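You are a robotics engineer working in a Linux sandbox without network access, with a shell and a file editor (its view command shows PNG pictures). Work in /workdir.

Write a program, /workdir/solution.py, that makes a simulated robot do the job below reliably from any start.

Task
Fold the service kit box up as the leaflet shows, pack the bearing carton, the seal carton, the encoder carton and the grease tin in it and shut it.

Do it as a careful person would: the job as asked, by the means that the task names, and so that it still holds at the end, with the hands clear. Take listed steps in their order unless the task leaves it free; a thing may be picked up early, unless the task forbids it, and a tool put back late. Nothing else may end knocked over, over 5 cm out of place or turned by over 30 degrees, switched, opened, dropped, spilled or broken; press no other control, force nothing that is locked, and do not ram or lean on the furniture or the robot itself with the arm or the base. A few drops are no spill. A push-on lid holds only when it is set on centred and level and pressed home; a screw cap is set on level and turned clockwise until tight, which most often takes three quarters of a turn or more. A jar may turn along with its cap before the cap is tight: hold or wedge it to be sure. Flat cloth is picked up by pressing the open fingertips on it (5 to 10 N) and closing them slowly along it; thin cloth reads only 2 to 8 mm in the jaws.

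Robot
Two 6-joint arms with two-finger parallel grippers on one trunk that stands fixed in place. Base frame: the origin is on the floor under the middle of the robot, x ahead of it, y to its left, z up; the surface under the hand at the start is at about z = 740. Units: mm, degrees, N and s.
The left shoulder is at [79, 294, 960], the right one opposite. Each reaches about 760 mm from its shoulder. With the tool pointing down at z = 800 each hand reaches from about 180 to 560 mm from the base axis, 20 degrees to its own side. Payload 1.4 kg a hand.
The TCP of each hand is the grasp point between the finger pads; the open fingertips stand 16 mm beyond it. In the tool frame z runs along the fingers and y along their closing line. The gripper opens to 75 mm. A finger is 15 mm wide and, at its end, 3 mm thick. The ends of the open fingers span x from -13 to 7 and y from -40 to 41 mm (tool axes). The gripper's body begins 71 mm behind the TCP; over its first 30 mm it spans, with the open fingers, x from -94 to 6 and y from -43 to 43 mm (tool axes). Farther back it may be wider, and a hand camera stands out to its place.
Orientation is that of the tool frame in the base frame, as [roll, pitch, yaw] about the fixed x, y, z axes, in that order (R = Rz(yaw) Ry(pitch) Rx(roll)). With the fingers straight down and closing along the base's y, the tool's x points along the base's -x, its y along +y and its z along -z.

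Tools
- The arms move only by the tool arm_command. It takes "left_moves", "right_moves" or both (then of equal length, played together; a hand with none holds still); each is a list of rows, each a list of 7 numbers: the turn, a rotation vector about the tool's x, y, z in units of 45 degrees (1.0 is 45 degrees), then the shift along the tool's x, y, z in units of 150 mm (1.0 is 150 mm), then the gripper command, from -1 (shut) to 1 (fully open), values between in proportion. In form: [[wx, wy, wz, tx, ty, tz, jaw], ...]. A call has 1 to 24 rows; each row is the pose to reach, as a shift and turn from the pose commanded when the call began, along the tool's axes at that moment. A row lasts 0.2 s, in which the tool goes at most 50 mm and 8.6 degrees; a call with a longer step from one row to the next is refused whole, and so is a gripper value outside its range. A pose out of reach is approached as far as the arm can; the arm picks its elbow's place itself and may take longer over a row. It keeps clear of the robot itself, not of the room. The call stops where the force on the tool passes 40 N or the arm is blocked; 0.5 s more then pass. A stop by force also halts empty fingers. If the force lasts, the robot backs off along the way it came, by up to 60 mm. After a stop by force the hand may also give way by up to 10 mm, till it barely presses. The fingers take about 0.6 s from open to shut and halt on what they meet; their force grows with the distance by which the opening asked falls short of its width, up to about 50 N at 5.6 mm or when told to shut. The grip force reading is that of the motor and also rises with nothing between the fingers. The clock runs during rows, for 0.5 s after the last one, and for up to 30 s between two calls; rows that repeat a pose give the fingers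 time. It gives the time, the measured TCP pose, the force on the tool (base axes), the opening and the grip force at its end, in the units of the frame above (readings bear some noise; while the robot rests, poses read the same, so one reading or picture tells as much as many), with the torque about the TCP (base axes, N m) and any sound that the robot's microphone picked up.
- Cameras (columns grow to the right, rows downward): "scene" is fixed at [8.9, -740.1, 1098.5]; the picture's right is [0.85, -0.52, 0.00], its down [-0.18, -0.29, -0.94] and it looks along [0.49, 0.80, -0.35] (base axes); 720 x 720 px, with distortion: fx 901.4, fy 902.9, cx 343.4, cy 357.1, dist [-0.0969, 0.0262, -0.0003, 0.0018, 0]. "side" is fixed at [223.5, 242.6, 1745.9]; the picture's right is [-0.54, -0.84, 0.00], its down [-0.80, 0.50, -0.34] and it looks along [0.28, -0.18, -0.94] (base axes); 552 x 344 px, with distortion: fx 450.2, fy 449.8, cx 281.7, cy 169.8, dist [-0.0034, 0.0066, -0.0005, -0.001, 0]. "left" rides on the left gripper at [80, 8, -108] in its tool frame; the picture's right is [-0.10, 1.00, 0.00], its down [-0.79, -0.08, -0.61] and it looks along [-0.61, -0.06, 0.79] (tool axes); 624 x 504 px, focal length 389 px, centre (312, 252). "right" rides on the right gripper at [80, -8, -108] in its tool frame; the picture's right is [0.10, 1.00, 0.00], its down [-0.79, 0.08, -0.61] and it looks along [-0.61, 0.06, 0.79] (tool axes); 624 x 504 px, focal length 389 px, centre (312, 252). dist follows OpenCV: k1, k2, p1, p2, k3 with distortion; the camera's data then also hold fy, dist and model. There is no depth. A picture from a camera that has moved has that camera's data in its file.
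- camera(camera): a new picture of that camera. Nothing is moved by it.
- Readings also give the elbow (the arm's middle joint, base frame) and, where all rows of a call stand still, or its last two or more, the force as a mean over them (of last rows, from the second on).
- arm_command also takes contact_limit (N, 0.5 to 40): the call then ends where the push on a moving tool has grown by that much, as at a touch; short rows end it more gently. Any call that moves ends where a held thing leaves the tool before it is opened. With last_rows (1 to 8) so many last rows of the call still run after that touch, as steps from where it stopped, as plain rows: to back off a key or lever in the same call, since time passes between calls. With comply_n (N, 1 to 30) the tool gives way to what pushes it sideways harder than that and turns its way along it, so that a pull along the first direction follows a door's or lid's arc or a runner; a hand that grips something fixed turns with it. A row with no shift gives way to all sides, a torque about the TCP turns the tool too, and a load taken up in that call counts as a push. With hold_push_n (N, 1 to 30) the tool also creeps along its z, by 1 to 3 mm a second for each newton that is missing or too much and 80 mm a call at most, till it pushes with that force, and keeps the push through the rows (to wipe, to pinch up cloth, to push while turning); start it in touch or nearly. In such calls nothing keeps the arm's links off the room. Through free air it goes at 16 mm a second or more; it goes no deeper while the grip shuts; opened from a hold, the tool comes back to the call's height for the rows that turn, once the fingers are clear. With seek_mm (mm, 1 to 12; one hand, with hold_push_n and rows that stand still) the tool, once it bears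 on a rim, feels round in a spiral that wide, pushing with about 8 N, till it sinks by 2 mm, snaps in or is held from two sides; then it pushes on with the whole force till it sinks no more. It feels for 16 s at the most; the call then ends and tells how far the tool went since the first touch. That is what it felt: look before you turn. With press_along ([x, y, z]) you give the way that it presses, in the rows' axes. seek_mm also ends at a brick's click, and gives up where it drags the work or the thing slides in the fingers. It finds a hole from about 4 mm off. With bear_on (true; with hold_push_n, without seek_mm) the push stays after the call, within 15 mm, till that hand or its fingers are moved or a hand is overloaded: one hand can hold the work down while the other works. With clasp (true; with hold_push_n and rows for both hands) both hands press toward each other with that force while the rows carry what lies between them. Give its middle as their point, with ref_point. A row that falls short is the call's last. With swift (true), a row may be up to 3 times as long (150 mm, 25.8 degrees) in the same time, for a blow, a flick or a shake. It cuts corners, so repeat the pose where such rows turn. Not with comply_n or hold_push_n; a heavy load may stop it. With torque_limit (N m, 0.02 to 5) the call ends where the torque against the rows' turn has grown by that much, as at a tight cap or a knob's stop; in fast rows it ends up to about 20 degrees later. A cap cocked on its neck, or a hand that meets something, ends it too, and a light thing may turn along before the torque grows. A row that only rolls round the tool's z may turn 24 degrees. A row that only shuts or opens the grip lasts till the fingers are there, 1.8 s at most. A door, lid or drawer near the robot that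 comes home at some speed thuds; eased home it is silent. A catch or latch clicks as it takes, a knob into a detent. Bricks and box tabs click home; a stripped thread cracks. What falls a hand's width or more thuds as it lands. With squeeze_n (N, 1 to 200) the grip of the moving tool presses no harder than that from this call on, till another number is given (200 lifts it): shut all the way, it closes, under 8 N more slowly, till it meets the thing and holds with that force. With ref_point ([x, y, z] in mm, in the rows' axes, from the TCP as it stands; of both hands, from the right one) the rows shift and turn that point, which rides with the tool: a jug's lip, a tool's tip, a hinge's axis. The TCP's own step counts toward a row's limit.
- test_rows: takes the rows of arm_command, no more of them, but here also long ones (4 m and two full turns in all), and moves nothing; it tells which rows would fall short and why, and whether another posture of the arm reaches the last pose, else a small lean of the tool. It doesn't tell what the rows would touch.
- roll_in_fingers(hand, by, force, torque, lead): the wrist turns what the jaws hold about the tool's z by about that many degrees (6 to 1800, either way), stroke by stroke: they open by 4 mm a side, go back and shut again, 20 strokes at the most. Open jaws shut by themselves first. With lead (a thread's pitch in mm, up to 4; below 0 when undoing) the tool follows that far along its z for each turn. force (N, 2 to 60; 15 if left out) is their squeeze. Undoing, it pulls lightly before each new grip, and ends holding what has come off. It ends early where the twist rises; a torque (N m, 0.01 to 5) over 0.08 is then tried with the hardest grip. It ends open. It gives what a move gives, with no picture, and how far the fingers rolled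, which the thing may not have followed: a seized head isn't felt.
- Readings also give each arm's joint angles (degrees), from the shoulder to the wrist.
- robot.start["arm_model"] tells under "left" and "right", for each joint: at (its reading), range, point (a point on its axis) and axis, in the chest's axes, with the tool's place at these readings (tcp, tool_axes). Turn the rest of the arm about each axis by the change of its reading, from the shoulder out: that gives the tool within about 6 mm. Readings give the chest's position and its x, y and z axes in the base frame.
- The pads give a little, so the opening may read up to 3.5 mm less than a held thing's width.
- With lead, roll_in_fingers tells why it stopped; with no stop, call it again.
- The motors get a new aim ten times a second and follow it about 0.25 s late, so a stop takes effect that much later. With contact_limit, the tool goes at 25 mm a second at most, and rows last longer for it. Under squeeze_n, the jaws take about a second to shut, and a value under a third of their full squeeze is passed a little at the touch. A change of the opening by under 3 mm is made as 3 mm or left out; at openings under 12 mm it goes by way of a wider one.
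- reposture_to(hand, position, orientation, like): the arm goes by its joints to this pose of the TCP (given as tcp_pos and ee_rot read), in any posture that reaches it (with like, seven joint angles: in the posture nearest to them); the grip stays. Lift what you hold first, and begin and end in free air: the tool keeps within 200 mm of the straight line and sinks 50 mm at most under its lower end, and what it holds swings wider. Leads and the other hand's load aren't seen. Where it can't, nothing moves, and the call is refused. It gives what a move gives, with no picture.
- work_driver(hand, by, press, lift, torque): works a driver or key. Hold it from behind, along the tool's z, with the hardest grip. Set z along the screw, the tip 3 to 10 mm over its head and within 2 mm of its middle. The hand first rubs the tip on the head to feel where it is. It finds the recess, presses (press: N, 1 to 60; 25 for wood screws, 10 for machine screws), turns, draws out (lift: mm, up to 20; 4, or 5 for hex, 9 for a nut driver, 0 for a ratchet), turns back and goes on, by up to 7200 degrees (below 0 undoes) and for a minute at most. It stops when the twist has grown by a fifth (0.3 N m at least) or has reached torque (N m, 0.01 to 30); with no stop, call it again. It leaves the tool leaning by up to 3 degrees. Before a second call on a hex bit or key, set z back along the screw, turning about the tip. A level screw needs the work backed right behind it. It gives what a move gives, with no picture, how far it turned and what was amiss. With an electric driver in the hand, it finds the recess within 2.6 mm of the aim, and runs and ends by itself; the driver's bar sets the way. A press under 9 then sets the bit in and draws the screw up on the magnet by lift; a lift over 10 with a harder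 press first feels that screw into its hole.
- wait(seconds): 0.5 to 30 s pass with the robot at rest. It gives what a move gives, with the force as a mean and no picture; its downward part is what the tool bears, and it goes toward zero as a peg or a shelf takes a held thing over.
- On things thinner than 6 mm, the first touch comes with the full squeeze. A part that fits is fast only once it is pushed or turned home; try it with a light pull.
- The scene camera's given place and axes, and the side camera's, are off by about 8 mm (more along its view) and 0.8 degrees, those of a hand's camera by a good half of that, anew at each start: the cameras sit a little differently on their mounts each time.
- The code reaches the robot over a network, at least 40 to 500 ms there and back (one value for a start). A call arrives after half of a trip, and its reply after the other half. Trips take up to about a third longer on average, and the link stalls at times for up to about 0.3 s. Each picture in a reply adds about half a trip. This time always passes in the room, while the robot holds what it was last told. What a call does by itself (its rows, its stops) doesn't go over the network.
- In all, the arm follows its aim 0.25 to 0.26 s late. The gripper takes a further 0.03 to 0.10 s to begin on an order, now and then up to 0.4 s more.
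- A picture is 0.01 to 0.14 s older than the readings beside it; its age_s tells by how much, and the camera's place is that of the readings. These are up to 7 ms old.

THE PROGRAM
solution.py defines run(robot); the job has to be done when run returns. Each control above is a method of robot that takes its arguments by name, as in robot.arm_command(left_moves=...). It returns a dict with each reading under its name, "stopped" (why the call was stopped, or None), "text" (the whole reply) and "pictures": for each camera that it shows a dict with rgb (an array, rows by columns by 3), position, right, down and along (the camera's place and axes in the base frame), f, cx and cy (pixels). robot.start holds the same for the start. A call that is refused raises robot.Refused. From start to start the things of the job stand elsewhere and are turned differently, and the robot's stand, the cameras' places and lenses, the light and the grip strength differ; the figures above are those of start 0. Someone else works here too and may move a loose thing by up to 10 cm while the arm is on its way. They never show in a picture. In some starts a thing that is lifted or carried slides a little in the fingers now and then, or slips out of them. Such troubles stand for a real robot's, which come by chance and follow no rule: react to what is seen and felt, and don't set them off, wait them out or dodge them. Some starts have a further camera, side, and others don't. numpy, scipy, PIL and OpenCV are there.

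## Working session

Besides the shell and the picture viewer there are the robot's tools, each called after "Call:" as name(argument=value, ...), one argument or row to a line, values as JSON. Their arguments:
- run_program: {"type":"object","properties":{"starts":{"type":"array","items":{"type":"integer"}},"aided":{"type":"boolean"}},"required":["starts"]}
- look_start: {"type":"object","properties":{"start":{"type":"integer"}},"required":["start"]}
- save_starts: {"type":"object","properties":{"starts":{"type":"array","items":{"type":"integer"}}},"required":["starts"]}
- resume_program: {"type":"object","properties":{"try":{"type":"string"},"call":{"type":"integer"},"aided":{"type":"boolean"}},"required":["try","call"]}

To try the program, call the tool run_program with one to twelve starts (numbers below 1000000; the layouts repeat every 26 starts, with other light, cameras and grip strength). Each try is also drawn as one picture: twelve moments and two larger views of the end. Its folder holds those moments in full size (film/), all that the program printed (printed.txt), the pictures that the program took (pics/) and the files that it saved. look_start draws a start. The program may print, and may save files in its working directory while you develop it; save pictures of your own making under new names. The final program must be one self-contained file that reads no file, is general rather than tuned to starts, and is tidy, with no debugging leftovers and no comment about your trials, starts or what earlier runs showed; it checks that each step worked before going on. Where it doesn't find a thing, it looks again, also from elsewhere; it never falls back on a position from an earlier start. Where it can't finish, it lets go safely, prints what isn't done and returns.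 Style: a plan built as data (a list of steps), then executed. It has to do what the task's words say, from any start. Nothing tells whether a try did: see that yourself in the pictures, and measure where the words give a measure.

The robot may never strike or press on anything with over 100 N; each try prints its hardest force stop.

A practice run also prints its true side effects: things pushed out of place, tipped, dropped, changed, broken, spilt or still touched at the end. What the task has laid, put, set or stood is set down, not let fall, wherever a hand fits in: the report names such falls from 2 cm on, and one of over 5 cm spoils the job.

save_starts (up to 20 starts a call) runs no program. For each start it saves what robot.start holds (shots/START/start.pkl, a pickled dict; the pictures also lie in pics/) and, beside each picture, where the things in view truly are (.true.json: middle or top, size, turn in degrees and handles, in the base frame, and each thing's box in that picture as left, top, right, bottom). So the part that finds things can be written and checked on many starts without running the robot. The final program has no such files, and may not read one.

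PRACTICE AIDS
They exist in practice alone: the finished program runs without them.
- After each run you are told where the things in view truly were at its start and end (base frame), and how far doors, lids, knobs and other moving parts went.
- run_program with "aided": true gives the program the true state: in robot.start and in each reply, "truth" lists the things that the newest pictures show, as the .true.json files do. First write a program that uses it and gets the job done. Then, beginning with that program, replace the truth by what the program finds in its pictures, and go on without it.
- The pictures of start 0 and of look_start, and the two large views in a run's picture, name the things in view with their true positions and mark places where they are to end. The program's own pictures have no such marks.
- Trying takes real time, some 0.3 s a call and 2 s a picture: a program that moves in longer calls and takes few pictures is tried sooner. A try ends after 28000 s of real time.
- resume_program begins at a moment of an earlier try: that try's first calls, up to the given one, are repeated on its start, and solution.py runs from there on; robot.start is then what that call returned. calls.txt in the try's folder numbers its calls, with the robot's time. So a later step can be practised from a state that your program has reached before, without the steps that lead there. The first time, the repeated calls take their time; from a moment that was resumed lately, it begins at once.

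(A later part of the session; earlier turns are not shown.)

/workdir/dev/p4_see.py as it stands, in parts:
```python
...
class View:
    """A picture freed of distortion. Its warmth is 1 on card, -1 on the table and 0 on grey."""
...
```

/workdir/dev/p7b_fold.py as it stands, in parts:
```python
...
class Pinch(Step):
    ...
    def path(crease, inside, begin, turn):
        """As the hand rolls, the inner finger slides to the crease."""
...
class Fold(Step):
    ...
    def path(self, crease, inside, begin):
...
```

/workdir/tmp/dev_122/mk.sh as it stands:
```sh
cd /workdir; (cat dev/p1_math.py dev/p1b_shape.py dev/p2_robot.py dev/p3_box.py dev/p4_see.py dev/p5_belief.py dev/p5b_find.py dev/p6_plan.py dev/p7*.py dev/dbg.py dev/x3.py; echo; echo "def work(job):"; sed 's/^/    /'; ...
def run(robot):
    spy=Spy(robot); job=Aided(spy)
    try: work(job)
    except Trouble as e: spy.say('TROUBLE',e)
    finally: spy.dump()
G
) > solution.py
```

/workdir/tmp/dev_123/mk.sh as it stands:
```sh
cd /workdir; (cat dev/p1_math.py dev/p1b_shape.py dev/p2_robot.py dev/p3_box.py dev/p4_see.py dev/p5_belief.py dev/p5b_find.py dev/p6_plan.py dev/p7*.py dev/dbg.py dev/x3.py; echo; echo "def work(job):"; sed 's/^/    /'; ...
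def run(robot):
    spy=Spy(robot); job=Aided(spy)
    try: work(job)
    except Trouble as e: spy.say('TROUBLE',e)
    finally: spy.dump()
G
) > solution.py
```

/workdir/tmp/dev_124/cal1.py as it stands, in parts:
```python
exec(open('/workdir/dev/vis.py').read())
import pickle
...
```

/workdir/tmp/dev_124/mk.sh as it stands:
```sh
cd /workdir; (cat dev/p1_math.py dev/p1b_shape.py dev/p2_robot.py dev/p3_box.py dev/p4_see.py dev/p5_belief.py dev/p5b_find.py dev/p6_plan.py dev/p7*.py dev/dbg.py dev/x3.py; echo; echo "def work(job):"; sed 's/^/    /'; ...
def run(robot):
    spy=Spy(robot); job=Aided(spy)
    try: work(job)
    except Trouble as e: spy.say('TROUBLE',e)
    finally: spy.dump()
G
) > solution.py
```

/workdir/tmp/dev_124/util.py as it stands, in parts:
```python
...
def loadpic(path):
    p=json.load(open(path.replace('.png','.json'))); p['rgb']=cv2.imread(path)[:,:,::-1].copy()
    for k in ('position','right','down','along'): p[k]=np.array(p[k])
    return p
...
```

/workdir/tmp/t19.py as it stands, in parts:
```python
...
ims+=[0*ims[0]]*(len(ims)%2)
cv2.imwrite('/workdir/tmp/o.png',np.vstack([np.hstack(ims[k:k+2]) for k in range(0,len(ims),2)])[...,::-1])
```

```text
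truly, at the start (base frame, mm): service kit box middle [389.0, -81.0, 741.0], turned 13.0 degrees; bearing carton middle [468.0, -325.0, 748.0], turned -98.0 degrees; service kit box inside top [389.0, -80.0, 743.0], turned 13.0 degrees; seal carton middle [383.0, -419.0, 748.0], turned -50.0 degrees; encoder carton middle [424.0, 321.0, 749.0], turned -75.0 degrees; grease tin middle [627.0, 139.0, 749.0], turned -59.0 degrees; service kit box left side middle [274.0, -108.0, 741.0], turned to 0.0 degrees (shut 90.0, open 0.0); service kit box left front ear middle [299.0, -213.0, 741.0], turned to -0.0 degrees (shut 90.0, open 0.0); service kit box front wall middle [414.0, -187.0, 741.0], turned to -0.0 degrees (shut 90.0, open 0.0); service kit box left lid wing middle [237.0, 104.0, 741.0], turned to 0.0 degrees (shut 90.0, open 0.0); service kit box left back ear middle [250.0, -3.0, 741.0], turned to 0.0 degrees (shut 90.0, open 0.0); service kit box wall top middle [421.0, -216.0, 741.0], turned to -0.0 degrees (shut 90.0, open 0.0); service kit box lid middle [342.0, 125.0, 741.0], turned to -0.0 degrees (shut 90.0, open 0.0); service kit box back wall middle [365.0, 24.0, 741.0], turned to -0.0 degrees (shut 90.0, open 0.0); service kit box inner wall middle [427.0, -245.0, 741.0], turned to -0.0 degrees (shut 90.0, open 0.0); service kit box lid flap middle [320.0, 220.0, 741.0], turned to 0.0 degrees (shut 90.0, open 0.0)
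truly, at the end (base frame, mm): service kit box middle [471.0, 6.0, 741.0], turned 2.0 degrees; bearing carton middle [431.0, -27.0, 751.0], turned 2.0 degrees; service kit box inside top [471.0, 8.0, 743.0], turned 2.0 degrees; seal carton middle [510.0, -25.0, 751.0], turned 2.0 degrees; encoder carton middle [427.0, 43.0, 752.0], turned -87.0 degrees; grease tin middle [507.0, 51.0, 752.0], turned -147.0 degrees; service kit box left back ear middle [406.0, 82.0, 768.0], turned to 89.5 degrees (shut 90.0, open 0.0); service kit box wall top middle [474.0, -72.0, 795.0], turned to 75.8 degrees (shut 90.0, open 0.0); service kit box back wall middle [468.0, 89.0, 768.0], turned to 87.8 degrees (shut 90.0, open 0.0); service kit box front wall middle [474.0, -75.0, 768.0], turned to 89.7 degrees (shut 90.0, open 0.0); service kit box inner wall middle [474.0, -68.0, 770.0], turned to 103.2 degrees (shut 90.0, open 0.0); service kit box lid flap middle [474.0, -64.0, 766.0], turned to 85.3 degrees (shut 90.0, open 0.0); service kit box left lid wing middle [385.0, 8.0, 771.0], turned to 91.6 degrees (shut 90.0, open 0.0); service kit box lid middle [471.0, 13.0, 791.0], turned to 94.5 degrees (shut 90.0, open 0.0); service kit box left side middle [380.0, 3.0, 768.0], turned to 89.7 degrees (shut 90.0, open 0.0)
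truly, parts that move: service kit box left side turns from 90 (shut) to 0 (open) degrees: 0 at the start, 0 to 142.6 on the way, 89.7 at the end; service kit box left front ear turns from 90 (shut) to 0 (open) degrees: -0 at the start, -16.7 to 156.6 on the way, 89.6 at the end; service kit box front wall turns from 90 (shut) to 0 (open) degrees: -0 at the start, -0.2 to 90.6 on the way, 89.7 at the end; service kit box left lid wing turns from 90 (shut) to 0 (open) degrees: 0 at the start, 0 to 165.7 on the way, 91.6 at the end; service kit box left back ear turns from 90 (shut) to 0 (open) degrees: 0 at the start, -16.6 to 155.9 on the way, 89.5 at the end; service kit box wall top turns from 90 (shut) to 0 (open) degrees: -0 at the start, -0.9 to 79.6 on the way, 75.8 at the end; service kit box lid turns from 90 (shut) to 0 (open) degrees: -0 at the start, -0.9 to 94.5 on the way, 94.5 at the end; service kit box back wall turns from 90 (shut) to 0 (open) degrees: -0 at the start, -1.5 to 90.5 on the way, 87.8 at the end
pinch side-: it is out of reach
The box is folded, packed and shut.

start 113: the program ran to its end; ended at 1689 s after 1017 calls; force stops 0; side effects: none; picture: runs/125_start113/film.png
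truly, at the start (base frame, mm): service kit box middle [335.0, 64.0, 741.0], turned -9.0 degrees; bearing carton middle [356.0, -274.0, 748.0], turned 72.0 degrees; service kit box inside top [335.0, 65.0, 743.0], turned -9.0 degrees; seal carton middle [432.0, -197.0, 748.0], turned 49.0 degrees; encoder carton middle [557.0, 419.0, 749.0], turned -131.0 degrees; grease tin middle [493.0, 567.0, 749.0], turned 145.0 degrees; service kit box wall top middle [313.0, -73.0, 741.0], turned to -0.0 degrees (shut 90.0, open 0.0); service kit box front wall middle [318.0, -43.0, 741.0], turned to -0.0 degrees (shut 90.0, open 0.0); service kit box inner wall middle [309.0, -102.0, 741.0], turned to -0.0 degrees (shut 90.0, open 0.0); service kit box left front ear middle [201.0, -24.0, 741.0], turned to -0.0 degrees (shut 90.0, open 0.0); service kit box back wall middle [352.0, 171.0, 741.0], turned to -0.0 degrees (shut 90.0, open 0.0); service kit box lid middle [368.0, 272.0, 741.0], turned to 0.0 degrees (shut 90.0, open 0.0); service kit box left lid wing middle [262.0, 292.0, 741.0], turned to 0.0 degrees (shut 90.0, open 0.0); service kit box left back ear middle [235.0, 188.0, 741.0], turned to 0.0 degrees (shut 90.0, open 0.0); service kit box left side middle [218.0, 82.0, 741.0], turned to -0.0 degrees (shut 90.0, open 0.0); service kit box right front ear middle [435.0, -61.0, 741.0], turned to -0.0 degrees (shut 90.0, open 0.0)
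truly, at the end (base frame, mm): service kit box middle [361.0, -37.0, 741.0], turned 1.0 degrees; service kit box inside top [361.0, -35.0, 743.0], turned 1.0 degrees; seal carton middle [397.0, -66.0, 751.0], turned -180.0 degrees; grease tin middle [400.0, 3.0, 752.0], turned 26.0 degrees; service kit box wall top middle [363.0, -115.0, 795.0], turned to 82.6 degrees (shut 90.0, open 0.0); service kit box front wall middle [363.0, -119.0, 768.0], turned to 89.5 degrees (shut 90.0, open 0.0); service kit box inner wall middle [363.0, -112.0, 769.0], turned to 96.6 degrees (shut 90.0, open 0.0); service kit box lid flap middle [363.0, -107.0, 767.0], turned to 86.4 degrees (shut 90.0, open 0.0); service kit box lid middle [361.0, -31.0, 792.0], turned to 93.5 degrees (shut 90.0, open 0.0); service kit box back wall middle [360.0, 45.0, 768.0], turned to 88.6 degrees (shut 90.0, open 0.0); service kit box left side middle [270.0, -39.0, 768.0], turned to 89.6 degrees (shut 90.0, open 0.0); service kit box left lid wing middle [273.0, -35.0, 771.0], turned to 88.1 degrees (shut 90.0, open 0.0); service kit box right back ear middle [422.0, 43.0, 768.0], turned to 89.5 degrees (shut 90.0, open 0.0); service kit box right lid wing middle [449.0, -32.0, 771.0], turned to 88.1 degrees (shut 90.0, open 0.0); service kit box right side middle [453.0, -35.0, 768.0], turned to 89.6 degrees (shut 90.0, open 0.0)
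truly, parts that move: service kit box wall top turns from 90 (shut) to 0 (open) degrees: -0 at the start, -1.2 to 87.5 on the way, 82.6 at the end; service kit box front wall turns from 90 (shut) to 0 (open) degrees: -0 at the start, -0.2 to 90.6 on the way, 89.5 at the end; service kit box inner wall turns from 90 (shut) to 0 (open) degrees: -0 at the start, -0.3 to 125.6 on the way, 96.6 at the end; service kit box left front ear turns from 90 (shut) to 0 (open) degrees: -0 at the start, -49.4 to 156.3 on the way, 89.6 at the end; service kit box back wall turns from 90 (shut) to 0 (open) degrees: -0 at the start, -1.4 to 90.5 on the way, 88.6 at the end; service kit box lid turns from 90 (shut) to 0 (open) degrees: 0 at the start, -0.7 to 93.5 on the way, 93.5 at the end; service kit box left lid wing turns from 90 (shut) to 0 (open) degrees: 0 at the start, 0 to 158.7 on the way, 88.1 at the end; service kit box left back ear turns from 90 (shut) to 0 (open) degrees: 0 at the start, -49.4 to 156 on the way, 89.5 at the end
The box is folded, packed and shut.

start 114: the program ran to its end; ended at 1616 s after 1030 calls; force stops 0; side effects: none; picture: runs/125_start114/film.png
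truly, at the start (base frame, mm): service kit box middle [391.0, 46.0, 741.0], turned -156.0 degrees; bearing carton middle [677.0, -140.0, 748.0], turned 113.0 degrees; service kit box inside top [392.0, 44.0, 743.0], turned -156.0 degrees; seal carton middle [285.0, -174.0, 748.0], turned -100.0 degrees; encoder carton middle [573.0, 440.0, 749.0], turned -153.0 degrees; grease tin middle [453.0, 411.0, 749.0], turned 47.0 degrees; service kit box right side middle [283.0, -1.0, 741.0], turned to 0.0 degrees (shut 90.0, open 0.0); service kit box right back ear middle [326.0, -100.0, 741.0], turned to 0.0 degrees (shut 90.0, open 0.0); service kit box right front ear middle [240.0, 97.0, 741.0], turned to -0.0 degrees (shut 90.0, open 0.0); service kit box inner wall middle [324.0, 200.0, 741.0], turned to -0.0 degrees (shut 90.0, open 0.0); service kit box wall top middle [336.0, 173.0, 741.0], turned to -0.0 degrees (shut 90.0, open 0.0); service kit box front wall middle [348.0, 145.0, 741.0], turned to -0.0 degrees (shut 90.0, open 0.0); service kit box back wall middle [434.0, -53.0, 741.0], turned to -0.0 degrees (shut 90.0, open 0.0); service kit box right lid wing middle [378.0, -194.0, 741.0], turned to 0.0 degrees (shut 90.0, open 0.0); service kit box left front ear middle [456.0, 192.0, 741.0], turned to -0.0 degrees (shut 90.0, open 0.0); service kit box lid middle [475.0, -148.0, 741.0], turned to 0.0 degrees (shut 90.0, open 0.0)
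truly, at the end (base frame, mm): service kit box middle [457.0, -3.0, 741.0], turned 164.0 degrees; bearing carton middle [504.0, 17.0, 751.0], turned 154.0 degrees; seal carton middle [425.0, 36.0, 751.0], turned -105.0 degrees; encoder carton middle [480.0, -42.0, 752.0], turned 165.0 degrees; grease tin middle [402.0, -23.0, 752.0], turned -73.0 degrees; service kit box back wall middle [434.0, -81.0, 768.0], turned to 90.0 degrees (shut 90.0, open 0.0); service kit box wall top middle [478.0, 73.0, 795.0], turned to 76.3 degrees (shut 90.0, open 0.0); service kit box left back ear middle [495.0, -95.0, 768.0], turned to 89.6 degrees (shut 90.0, open 0.0); service kit box front wall middle [479.0, 76.0, 768.0], turned to 89.6 degrees (shut 90.0, open 0.0); service kit box inner wall middle [477.0, 69.0, 770.0], turned to 102.8 degrees (shut 90.0, open 0.0); service kit box lid flap middle [476.0, 66.0, 766.0], turned to 87.7 degrees (shut 90.0, open 0.0); service kit box right side middle [369.0, 23.0, 768.0], turned to 89.5 degrees (shut 90.0, open 0.0); service kit box right lid wing middle [372.0, 19.0, 771.0], turned to 88.1 degrees (shut 90.0, open 0.0); service kit box lid middle [455.0, -7.0, 791.0], turned to 92.5 degrees (shut 90.0, open 0.0); service kit box left lid wing middle [539.0, -29.0, 771.0], turned to 91.7 degrees (shut 90.0, open 0.0); service kit box left side middle [545.0, -28.0, 768.0], turned to 89.5 degrees (shut 90.0, open 0.0)
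truly, parts that move: service kit box right side turns from 90 (shut) to 0 (open) degrees: 0 at the start, 0 to 144.1 on the way, 89.5 at the end; service kit box right back ear turns from 90 (shut) to 0 (open) degrees: 0 at the start, -20.6 to 156.5 on the way, 89.6 at the end; service kit box right front ear turns from 90 (shut) to 0 (open) degrees: -0 at the start, -20.7 to 156.2 on the way, 89.9 at the end; service kit box inner wall turns from 90 (shut) to 0 (open) degrees: -0 at the start, -0.3 to 124.5 on the way, 102.8 at the end; service kit box wall top turns from 90 (shut) to 0 (open) degrees: -0 at the start, -1 to 81.4 on the way, 76.3 at the end; service kit box front wall turns from 90 (shut) to 0 (open) degrees: -0 at the start, -0.2 to 91.6 on the way, 89.6 at the end; service kit box back wall turns from 90 (shut) to 0 (open) degrees: -0 at the start, -1.4 to 90.5 on the way, 90 at the end; service kit box right lid wing turns from 90 (shut) to 0 (open) degrees: 0 at the start, 0 to 161.4 on the way, 88.1 at the end
The box is folded, packed and shut.

start 115: the program ran to its end; ended at 1919 s after 1119 calls; force stops 1, the hardest at 42 N; side effects: none; picture: runs/125_start115/film.png
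truly, at the start (base frame, mm): service kit box middle [451.0, 18.0, 741.0], turned 0.0 degrees; bearing carton middle [354.0, -257.0, 748.0], turned -87.0 degrees; service kit box inside top [451.0, 19.0, 743.0], turned 0.0 degrees; seal carton middle [552.0, -266.0, 748.0], turned 50.0 degrees; encoder carton middle [383.0, 513.0, 749.0], turned 98.0 degrees; grease tin middle [322.0, 405.0, 749.0], turned 153.0 degrees; service kit box left lid wing middle [342.0, 231.0, 741.0], turned to 0.0 degrees (shut 90.0, open 0.0); service kit box left back ear middle [332.0, 124.0, 741.0], turned to 0.0 degrees (shut 90.0, open 0.0); service kit box lid middle [449.0, 229.0, 741.0], turned to 0.0 degrees (shut 90.0, open 0.0); service kit box back wall middle [450.0, 126.0, 741.0], turned to -0.0 degrees (shut 90.0, open 0.0); service kit box lid flap middle [449.0, 327.0, 741.0], turned to 0.0 degrees (shut 90.0, open 0.0); service kit box left side middle [333.0, 17.0, 741.0], turned to 0.0 degrees (shut 90.0, open 0.0); service kit box right lid wing middle [557.0, 233.0, 741.0], turned to 0.0 degrees (shut 90.0, open 0.0); service kit box right back ear middle [568.0, 126.0, 741.0], turned to 0.0 degrees (shut 90.0, open 0.0); service kit box right side middle [569.0, 19.0, 741.0], turned to 0.0 degrees (shut 90.0, open 0.0); service kit box left front ear middle [334.0, -91.0, 741.0], turned to -0.0 degrees (shut 90.0, open 0.0)
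truly, at the end (base frame, mm): service kit box middle [487.0, -82.0, 741.0], turned 13.0 degrees; seal carton middle [528.0, -102.0, 751.0], turned 102.0 degrees; grease tin middle [524.0, -37.0, 752.0], turned 92.0 degrees; service kit box wall top middle [504.0, -158.0, 795.0], turned to 75.3 degrees (shut 90.0, open 0.0); service kit box left side middle [397.0, -102.0, 768.0], turned to 89.7 degrees (shut 90.0, open 0.0); service kit box front wall middle [505.0, -162.0, 768.0], turned to 89.7 degrees (shut 90.0, open 0.0); service kit box left lid wing middle [401.0, -96.0, 771.0], turned to 91.3 degrees (shut 90.0, open 0.0); service kit box inner wall middle [503.0, -155.0, 770.0], turned to 103.7 degrees (shut 90.0, open 0.0); service kit box lid flap middle [502.0, -150.0, 766.0], turned to 85.3 degrees (shut 90.0, open 0.0); service kit box lid middle [485.0, -75.0, 791.0], turned to 94.6 degrees (shut 90.0, open 0.0); service kit box back wall middle [469.0, -1.0, 768.0], turned to 87.8 degrees (shut 90.0, open 0.0); service kit box right lid wing middle [570.0, -58.0, 771.0], turned to 91.4 degrees (shut 90.0, open 0.0); service kit box right side middle [576.0, -62.0, 768.0], turned to 89.7 degrees (shut 90.0, open 0.0); service kit box right back ear middle [530.0, 8.0, 768.0], turned to 89.5 degrees (shut 90.0, open 0.0)
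truly, parts that move: service kit box left lid wing turns from 90 (shut) to 0 (open) degrees: 0 at the start, 0 to 163.6 on the way, 91.3 at the end; service kit box left back ear turns from 90 (shut) to 0 (open) degrees: 0 at the start, -38.6 to 155.5 on the way, 89.7 at the end; service kit box lid turns from 90 (shut) to 0 (open) degrees: 0 at the start, -1 to 94.6 on the way, 94.6 at the end; service kit box back wall turns from 90 (shut) to 0 (open) degrees: -0 at the start, -2.1 to 90.5 on the way, 87.8 at the end; service kit box lid flap turns from 90 (shut) to 0 (open) degrees: 0 at the start, 0 to 124.9 on the way, 85.3 at the end; service kit box left side turns from 90 (shut) to 0 (open) degrees: 0 at the start, 0 to 150.1 on the way, 89.7 at the end; service kit box right lid wing turns from 90 (shut) to 0 (open) degrees: 0 at the start, 0 to 167.5 on the way, 91.4 at the end; service kit box right back ear turns from 90 (shut) to 0 (open) degrees: 0 at the start, -76.3 to 144 on the way, 89.5 at the end
The box is folded, packed and shut.
```

```bash
cd /workdir; cp solution.py tmp/final_125.py; cp -r dev tmp/dev_125; ls runs/125_start106 | head; head -5 runs/125_start106/calls.txt | cut -c1-300; for s in 104 105 106 111 115; do echo == $s; grep -n -i "stop\|block" runs/125_start$s/calls.txt | cut -c1-260 | head -8; done; ls runs/125_start106/pics | tail -12
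```

```text
calls.txt
film
film.png
pics
printed.txt
solution.py
1 13.5 s arm_command
2 13.7 s camera
3 17.1 s arm_command
4 17.3 s camera
5 20.1 s arm_command
== 104
== 105
== 106
== 111
== 115
974_left.json
974_left.png
975_right.json
975_right.png
977_left.json
977_left.png
986_left.json
986_left.png
994_left.json
994_left.png
999_right.json
999_right.png
```

```bash
cd /workdir; cat > tmp/t20.py <<'E'
# the last picture in which all four colours are seen close together, before the lid is shut
import sys,glob,os,cv2,numpy as np,json
sys.path.insert(0,'/workdir'); 
import importlib.util
sp=importlib.util.spec_from_file_location('S','/workdir/tmp/final_125.py'); S=importlib.util.module_from_spec(sp); sys.modules['S']=S; sp.loader.exec_module(S)
sys.path.insert(0,'/workdir/dev'); import util
tiles=[]
for run in sys.argv[1:]:
    fs=sorted(glob.glob(f'/workdir/runs/{run}/pics/*.png'),key=lambda f:int(os.path.basename(f).split('_')[0]))
    best=(0,fs[-1])
    for f in [f for f in fs if 'left' in f or 'right' in f][-14:]:
        name='left' if 'left' in f else 'right'
        v=S.View(name,util.loadpic(f),{}); n=min(v.kinds[k].sum() for k in S.SIZES)
        best=max(best,(n,f))
    im=cv2.resize(cv2.imread(best[1]),(416,336)); cv2.putText(im,run[4:]+' '+os.path.basename(best[1]),(5,18),0,.55,(0,255,255),2); tiles.append(im)
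tiles+=[0*tiles[0]]*(-len(tiles)%4)
cv2.imwrite('/workdir/tmp/o.png',np.vstack([np.hstack(tiles[k:k+4]) for k in range(0,len(tiles),4)]))
E
python3 tmp/t20.py $(cd runs; ls -d 125_*)
```

```text
(no output)
```

View /workdir/tmp/o.png

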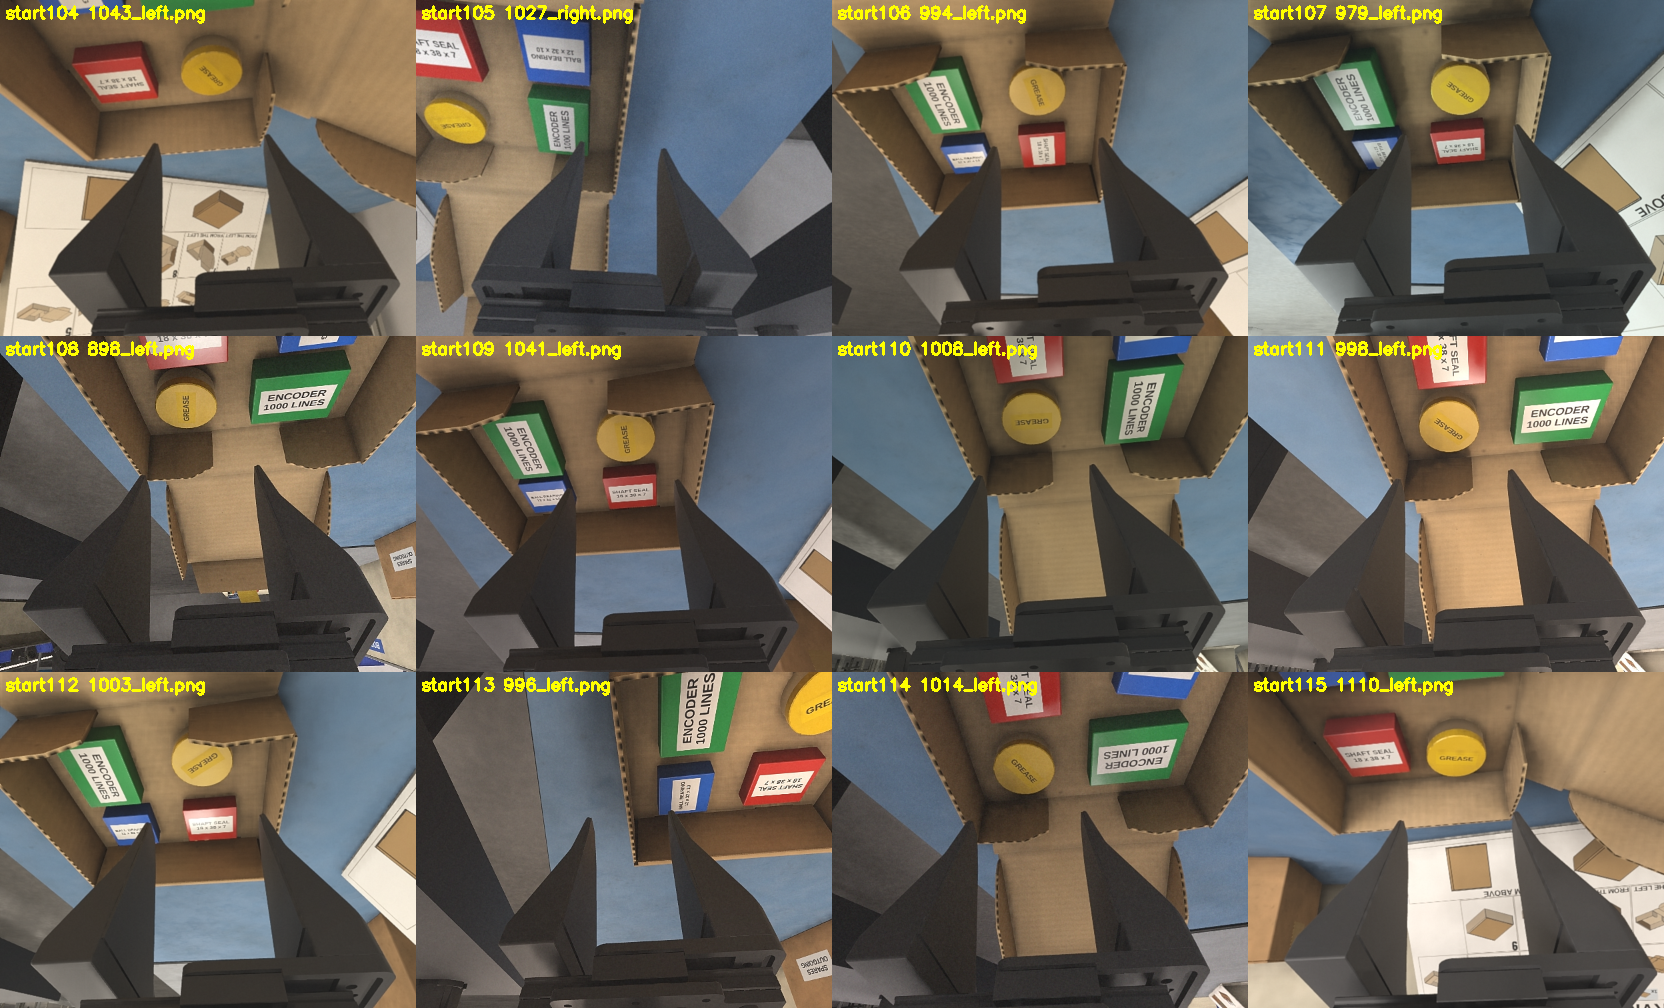

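View /workdir/runs/125_start106/film.png

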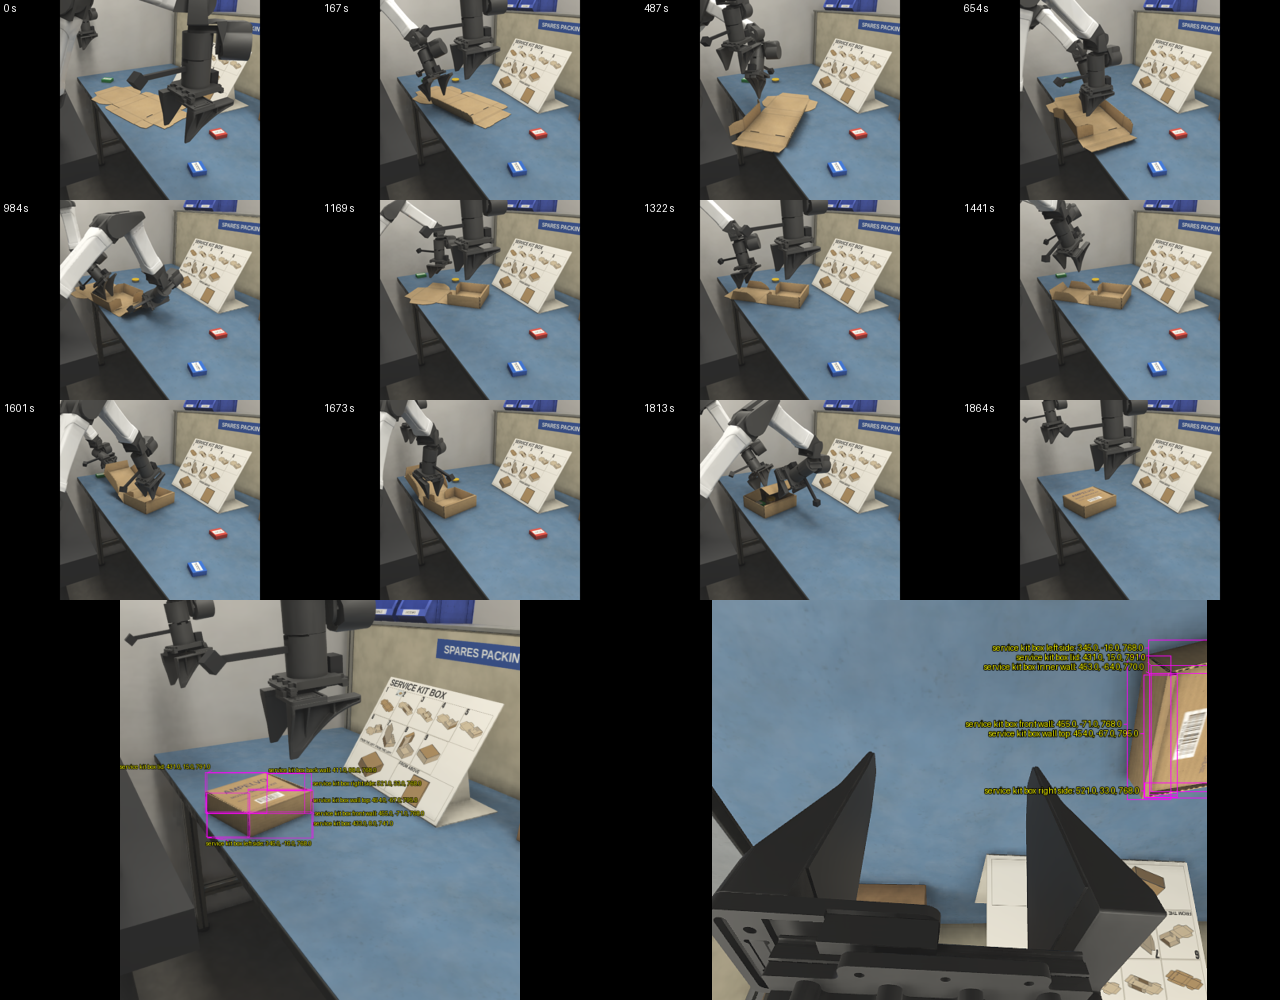

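```bash
cd /workdir; bash dev/mk.sh < tmp/full.txt; python3 -c "import solution"; tail -22 solution.py; cat dev/dbg.py
```

```text
            s.spy.say('  ',tag,'out',f(c.outer_tip(m.width)),'in',f(c.inner_tip(m.width)),'ph%.0f'%math.degrees(math.atan2(R[:,2]@c.out,-R[:,2]@c.up)),'w%.0f S%.0f'%(m.width,m.grip),m.load.round().astype(int).tolist(),defl(m),'|',o.load.round().astype(int).tolist(),s.spy.angles())
            if DEEP:
                dq=inverse(h,*m.commanded)-m.q; pl,sp,tcp,_=chain(h,m.q); J=np.hstack([np.cross(sp,tcp-pl)/1000,sp]); W=-np.r_[m.load,s.body.reply[h+'_wrist_torque']]
                s.spy.say('      dq',dq.round(1).tolist(),'Kdq',(np.radians(dq)*JOINT_STIFFNESS).round(2).tolist(),'tau',(J@W).round(2).tolist())
        else: s.spy.say(tag,*a)
    def ck(s): pickle.dump((state(s),s.spy.T),open(f'ck_{s.spy.n}.pkl','wb')); s.spy.say('CHECKPOINT',s.spy.n)
    def back(s,run,n):
        d,s.spy.T=pickle.load(open(f'/workdir/runs/{run}/ck_{n}.pkl','rb')); set_state(s,d); s.spy.n=n
def from_step(job,name,count=99,attempts=1):
    global ATTEMPTS, effort
    ATTEMPTS=attempts; keep=effort; effort=lambda *a:(0,None); plan=make_plan(job); effort=keep
    job.spy.say('LEFT',[str(s) for s in carry_out(job,plan[[str(s) for s in plan].index(name):][:count])])

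def work(job):
    job.survey()
    job.spy.say('LEFT',[str(s) for s in carry_out(job,make_plan(job))])
    job.let_go()
def run(robot):
    spy=Spy(robot); job=Aided(spy)
    try: work(job)
    except Trouble as e: spy.say('TROUBLE',e)
    finally: spy.dump()


# ---- development aids
import pickle, os, glob
class Spy:
    """Wraps the robot: counts calls, keeps the truth, logs."""
    def __init__(s, robot):
        s.r=robot; s.start=robot.start; s.Refused=robot.Refused; s.n=0; s.T={}; s.log=[]; s.take(robot.start); s.f=open('trace.txt','w')
    def take(s, r):
        new={t['name'].replace('service kit box','').strip():t for t in r.get('truth') or []}
        s.T.update(new)
        if '' in s.T:
            b=s.T['']; R=rot(EZ,b['yaw']); loc=lambda p:(np.array(p)-b['centre'])@R
            for child,parent,k,sg,h in (('lid','back wall',1,1,81.6),('wall top','front wall',1,-1,81.6)):
                if child in new and parent not in new:
                    p=loc(new[child]['pivot']); s.T[parent]={'now':math.degrees(math.atan2(p[2],sg*p[k]-h))}
    def __getattr__(s, name):
        def call(**kw):
            r=getattr(s.r,name)(**kw); s.n+=1; s.take(r)
            s.log.append((s.n,name,{k:v for k,v in r.items() if k!='pictures'},{c:{k:v for k,v in p.items() if k!='rgb'} for c,p in (r.get('pictures') or {}).items()}))
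            for x in r['text'].split('\n'):
                if 'reach' in x or 'heard' in x or 'leant' in x or x.startswith('stopped'): s.say('   !',x[:150])
            return r
        return call
    def say(s,*a):
        print(s.n,*a,file=s.f); s.f.flush()
    def ang(s,*names): return '/'.join('%.0f'%s.T[x]['now'] if x in s.T else '?' for x in names)
    def box(s):
        t=s.T['']; return vec(t['centre'][0],t['centre'][1],743),t['yaw']
    def angles(s):
        if '' not in s.T: return ''
        t=s.T['']; return ' '.join(f"{''.join(w[0] for w in k.split())}={v['now']:.0f}" for k,v in s.T.items() if 'now' in v and abs(v['now'])>1.5)+" @%.0f,%.0f,%.0f"%(*t['centre'][:2],t['yaw'])
    def dump(s): pickle.dump(s.log,open('log.pkl','wb'))
```

Call:
run_program(
  starts=[106,111,116,117,118,119,120,121,122,123,124,125],
  aided=true,
)

```text
start 106: the program ran to its end; ended at 1867 s after 986 calls; force stops 0; side effects: none; picture: runs/126_start106/film.png
truly, at the start (base frame, mm): service kit box middle [494.0, -39.0, 741.0], turned 17.0 degrees; bearing carton middle [428.0, -493.0, 748.0], turned -107.0 degrees; service kit box inside top [493.0, -37.0, 743.0], turned 17.0 degrees; seal carton middle [619.0, -381.0, 748.0], turned 171.0 degrees; encoder carton middle [453.0, 408.0, 749.0], turned -44.0 degrees; grease tin middle [605.0, 320.0, 749.0], turned -2.0 degrees; service kit box lid flap middle [403.0, 257.0, 741.0], turned to 0.0 degrees (shut 90.0, open 0.0); service kit box lid middle [432.0, 163.0, 741.0], turned to 0.0 degrees (shut 90.0, open 0.0); service kit box right lid wing middle [534.0, 198.0, 741.0], turned to 0.0 degrees (shut 90.0, open 0.0); service kit box left lid wing middle [328.0, 135.0, 741.0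], turned to 0.0 degrees (shut 90.0, open 0.0); service kit box left front ear middle [412.0, -176.0, 741.0], turned to -0.0 degrees (shut 90.0, open 0.0)
truly, at the end (base frame, mm): service kit box middle [431.0, 10.0, 741.0], turned 15.0 degrees; bearing carton middle [395.0, -34.0, 751.0], turned 15.0 degrees; service kit box inside top [431.0, 12.0, 743.0], turned 15.0 degrees; seal carton middle [474.0, -10.0, 751.0], turned -75.0 degrees; encoder carton middle [383.0, 33.0, 752.0], turned -74.0 degrees; grease tin middle [457.0, 60.0, 752.0], turned -64.0 degrees; service kit box back wall middle [410.0, 89.0, 768.0], turned to 90.0 degrees (shut 90.0, open 0.0); service kit box left back ear middle [350.0, 69.0, 768.0], turned to 89.6 degrees (shut 90.0, open 0.0); service kit box right back ear middle [471.0, 102.0, 768.0], turned to 89.6 degrees (shut 90.0, open 0.0); service kit box wall top middle [452.0, -65.0, 795.0], turned to 74.7 degrees (shut 90.0, open 0.0); service kit box front wall middle [453.0, -69.0, 768.0], turned to 89.7 degrees (shut 90.0, open 0.0); service kit box inner wall middle [451.0, -62.0, 770.0], turned to 104.3 degrees (shut 90.0, open 0.0); service kit box lid flap middle [450.0, -58.0, 766.0], turned to 87.9 degrees (shut 90.0, open 0.0); service kit box lid middle [430.0, 15.0, 791.0], turned to 92.4 degrees (shut 90.0, open 0.0); service kit box left side middle [343.0, -14.0, 768.0], turned to 89.5 degrees (shut 90.0, open 0.0); service kit box left lid wing middle [348.0, -10.0, 771.0], turned to 92.6 degrees (shut 90.0, open 0.0)
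truly, parts that move: service kit box lid flap turns from 90 (shut) to 0 (open) degrees: 0 at the start, 0 to 114.5 on the way, 87.9 at the end; service kit box lid turns from 90 (shut) to 0 (open) degrees: 0 at the start, -0.7 to 92.4 on the way, 92.4 at the end; service kit box right lid wing turns from 90 (shut) to 0 (open) degrees: 0 at the start, 0 to 167.5 on the way, 92 at the end; service kit box left lid wing turns from 90 (shut) to 0 (open) degrees: 0 at the start, 0 to 167.5 on the way, 92.6 at the end; service kit box left front ear turns from 90 (shut) to 0 (open) degrees: -0 at the start, -47.5 to 156 on the way, 89.6 at the end; service kit box back wall turns from 90 (shut) to 0 (open) degrees: -0 at the start, -2 to 90.5 on the way, 90 at the end; service kit box left back ear turns from 90 (shut) to 0 (open) degrees: 0 at the start, -47.5 to 156.9 on the way, 89.6 at the end; service kit box right back ear turns from 90 (shut) to 0 (open) degrees: 0 at the start, -15.3 to 156.3 on the way, 89.6 at the end

start 111: the program ran to its end; ended at 1789 s after 1024 calls; force stops 1, the hardest at 40 N; side effects: none; picture: runs/126_start111/film.png
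truly, at the start (base frame, mm): service kit box middle [390.0, -52.0, 741.0], turned 167.0 degrees; bearing carton middle [421.0, -436.0, 748.0], turned 13.0 degrees; service kit box inside top [390.0, -53.0, 743.0], turned 167.0 degrees; seal carton middle [554.0, -277.0, 748.0], turned -106.0 degrees; encoder carton middle [367.0, 255.0, 749.0], turned 65.0 degrees; grease tin middle [455.0, 322.0, 749.0], turned -138.0 degrees; service kit box right front ear middle [299.0, 80.0, 741.0], turned to -0.0 degrees (shut 90.0, open 0.0); service kit box wall top middle [421.0, 83.0, 741.0], turned to -0.0 degrees (shut 90.0, open 0.0); service kit box front wall middle [415.0, 54.0, 741.0], turned to -0.0 degrees (shut 90.0, open 0.0); service kit box inner wall middle [428.0, 112.0, 741.0], turned to -0.0 degrees (shut 90.0, open 0.0); service kit box right side middle [275.0, -25.0, 741.0], turned to -0.0 degrees (shut 90.0, open 0.0); service kit box right back ear middle [251.0, -130.0, 741.0], turned to 0.0 degrees (shut 90.0, open 0.0); service kit box right lid wing middle [237.0, -237.0, 741.0], turned to 0.0 degrees (shut 90.0, open 0.0); service kit box back wall middle [366.0, -157.0, 741.0], turned to -0.0 degrees (shut 90.0, open 0.0); service kit box lid middle [343.0, -258.0, 741.0], turned to 0.0 degrees (shut 90.0, open 0.0); service kit box left front ear middle [529.0, 27.0, 741.0], turned to -0.0 degrees (shut 90.0, open 0.0)
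truly, at the end (base frame, mm): service kit box middle [464.0, 33.0, 741.0], turned 165.0 degrees; bearing carton middle [509.0, 52.0, 751.0], turned 163.0 degrees; service kit box inside top [464.0, 32.0, 743.0], turned 165.0 degrees; seal carton middle [430.0, 67.0, 751.0], turned -106.0 degrees; encoder carton middle [485.0, -7.0, 752.0], turned -16.0 degrees; grease tin middle [409.0, 12.0, 752.0], turned 118.0 degrees; service kit box wall top middle [485.0, 109.0, 795.0], turned to 79.2 degrees (shut 90.0, open 0.0); service kit box front wall middle [486.0, 112.0, 768.0], turned to 89.6 degrees (shut 90.0, open 0.0); service kit box inner wall middle [484.0, 105.0, 770.0], turned to 99.9 degrees (shut 90.0, open 0.0); service kit box lid flap middle [483.0, 101.0, 768.0], turned to 85.8 degrees (shut 90.0, open 0.0); service kit box right side middle [376.0, 58.0, 768.0], turned to 89.6 degrees (shut 90.0, open 0.0); service kit box right lid wing middle [378.0, 52.0, 772.0], turned to 88.0 degrees (shut 90.0, open 0.0); service kit box back wall middle [442.0, -46.0, 768.0], turned to 87.8 degrees (shut 90.0, open 0.0); service kit box right back ear middle [383.0, -26.0, 768.0], turned to 89.9 degrees (shut 90.0, open 0.0); service kit box lid middle [462.0, 27.0, 792.0], turned to 94.0 degrees (shut 90.0, open 0.0); service kit box left back ear middle [504.0, -59.0, 768.0], turned to 89.7 degrees (shut 90.0, open 0.0)
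truly, parts that move: service kit box right front ear turns from 90 (shut) to 0 (open) degrees: -0 at the start, -23.3 to 156.8 on the way, 89.9 at the end; service kit box wall top turns from 90 (shut) to 0 (open) degrees: -0 at the start, -1.7 to 84.4 on the way, 79.2 at the end; service kit box front wall turns from 90 (shut) to 0 (open) degrees: -0 at the start, -0.2 to 90.6 on the way, 89.6 at the end; service kit box inner wall turns from 90 (shut) to 0 (open) degrees: -0 at the start, -0.3 to 124 on the way, 99.9 at the end; service kit box right side turns from 90 (shut) to 0 (open) degrees: -0 at the start, -0 to 144.9 on the way, 89.6 at the end; service kit box right back ear turns from 90 (shut) to 0 (open) degrees: 0 at the start, -23.2 to 155.7 on the way, 89.9 at the end; service kit box right lid wing turns from 90 (shut) to 0 (open) degrees: 0 at the start, 0 to 152 on the way, 88 at the end; service kit box back wall turns from 90 (shut) to 0 (open) degrees: -0 at the start, -2.8 to 90.5 on the way, 87.8 at the end
pinch side+: it is out of reach
press side+: stopped in row 7 (left hand): the force on the tool passed its limit at 40 N (the readings are from after the stop); the commanded pose is now the measured one
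press side-: stopped in row 4 (left hand): the arm was blocked (hand on something outside); the commanded pose is now the measured one

start 116: the program ran to its end; ended at 1901 s after 1113 calls; force stops 0; side effects: none; picture: runs/126_start116/film.png
truly, at the start (base frame, mm): service kit box middle [373.0, 34.0, 741.0], turned 2.0 degrees; bearing carton middle [631.0, -111.0, 748.0], turned -131.0 degrees; service kit box inside top [373.0, 35.0, 743.0], turned 2.0 degrees; seal carton middle [333.0, -304.0, 748.0], turned -23.0 degrees; encoder carton middle [513.0, 360.0, 749.0], turned -12.0 degrees; grease tin middle [294.0, 548.0, 749.0], turned 152.0 degrees; service kit box left front ear middle [258.0, -77.0, 741.0], turned to -0.0 degrees (shut 90.0, open 0.0); service kit box left side middle [255.0, 30.0, 741.0], turned to 0.0 degrees (shut 90.0, open 0.0); service kit box front wall middle [376.0, -75.0, 741.0], turned to -0.0 degrees (shut 90.0, open 0.0); service kit box wall top middle [377.0, -105.0, 741.0], turned to -0.0 degrees (shut 90.0, open 0.0); service kit box inner wall middle [378.0, -134.0, 741.0], turned to -0.0 degrees (shut 90.0, open 0.0); service kit box left lid wing middle [260.0, 245.0, 741.0], turned to 0.0 degrees (shut 90.0, open 0.0); service kit box left back ear middle [252.0, 138.0, 741.0], turned to 0.0 degrees (shut 90.0, open 0.0); service kit box lid middle [367.0, 245.0, 741.0], turned to 0.0 degrees (shut 90.0, open 0.0); service kit box back wall middle [370.0, 142.0, 741.0], turned to -0.0 degrees (shut 90.0, open 0.0); service kit box lid flap middle [364.0, 343.0, 741.0], turned to 0.0 degrees (shut 90.0, open 0.0)
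truly, at the end (base frame, mm): service kit box middle [410.0, 2.0, 741.0], turned 14.0 degrees; bearing carton middle [376.0, -47.0, 751.0], turned -79.0 degrees; service kit box inside top [410.0, 4.0, 743.0], turned 14.0 degrees; seal carton middle [454.0, -16.0, 751.0], turned 15.0 degrees; encoder carton middle [360.0, 30.0, 752.0], turned -76.0 degrees; grease tin middle [440.0, 49.0, 752.0], turned -13.0 degrees; service kit box back wall middle [390.0, 82.0, 768.0], turned to 88.2 degrees (shut 90.0, open 0.0); service kit box wall top middle [430.0, -74.0, 796.0], turned to 73.1 degrees (shut 90.0, open 0.0); service kit box right back ear middle [451.0, 93.0, 768.0], turned to 90.4 degrees (shut 90.0, open 0.0); service kit box left back ear middle [331.0, 63.0, 768.0], turned to 89.5 degrees (shut 90.0, open 0.0); service kit box front wall middle [430.0, -77.0, 768.0], turned to 89.7 degrees (shut 90.0, open 0.0); service kit box inner wall middle [429.0, -70.0, 770.0], turned to 105.8 degrees (shut 90.0, open 0.0); service kit box lid flap middle [428.0, -66.0, 766.0], turned to 85.7 degrees (shut 90.0, open 0.0); service kit box lid middle [409.0, 9.0, 791.0], turned to 94.2 degrees (shut 90.0, open 0.0); service kit box left side middle [321.0, -20.0, 768.0], turned to 89.6 degrees (shut 90.0, open 0.0); service kit box left lid wing middle [324.0, -15.0, 771.0], turned to 88.1 degrees (shut 90.0, open 0.0)
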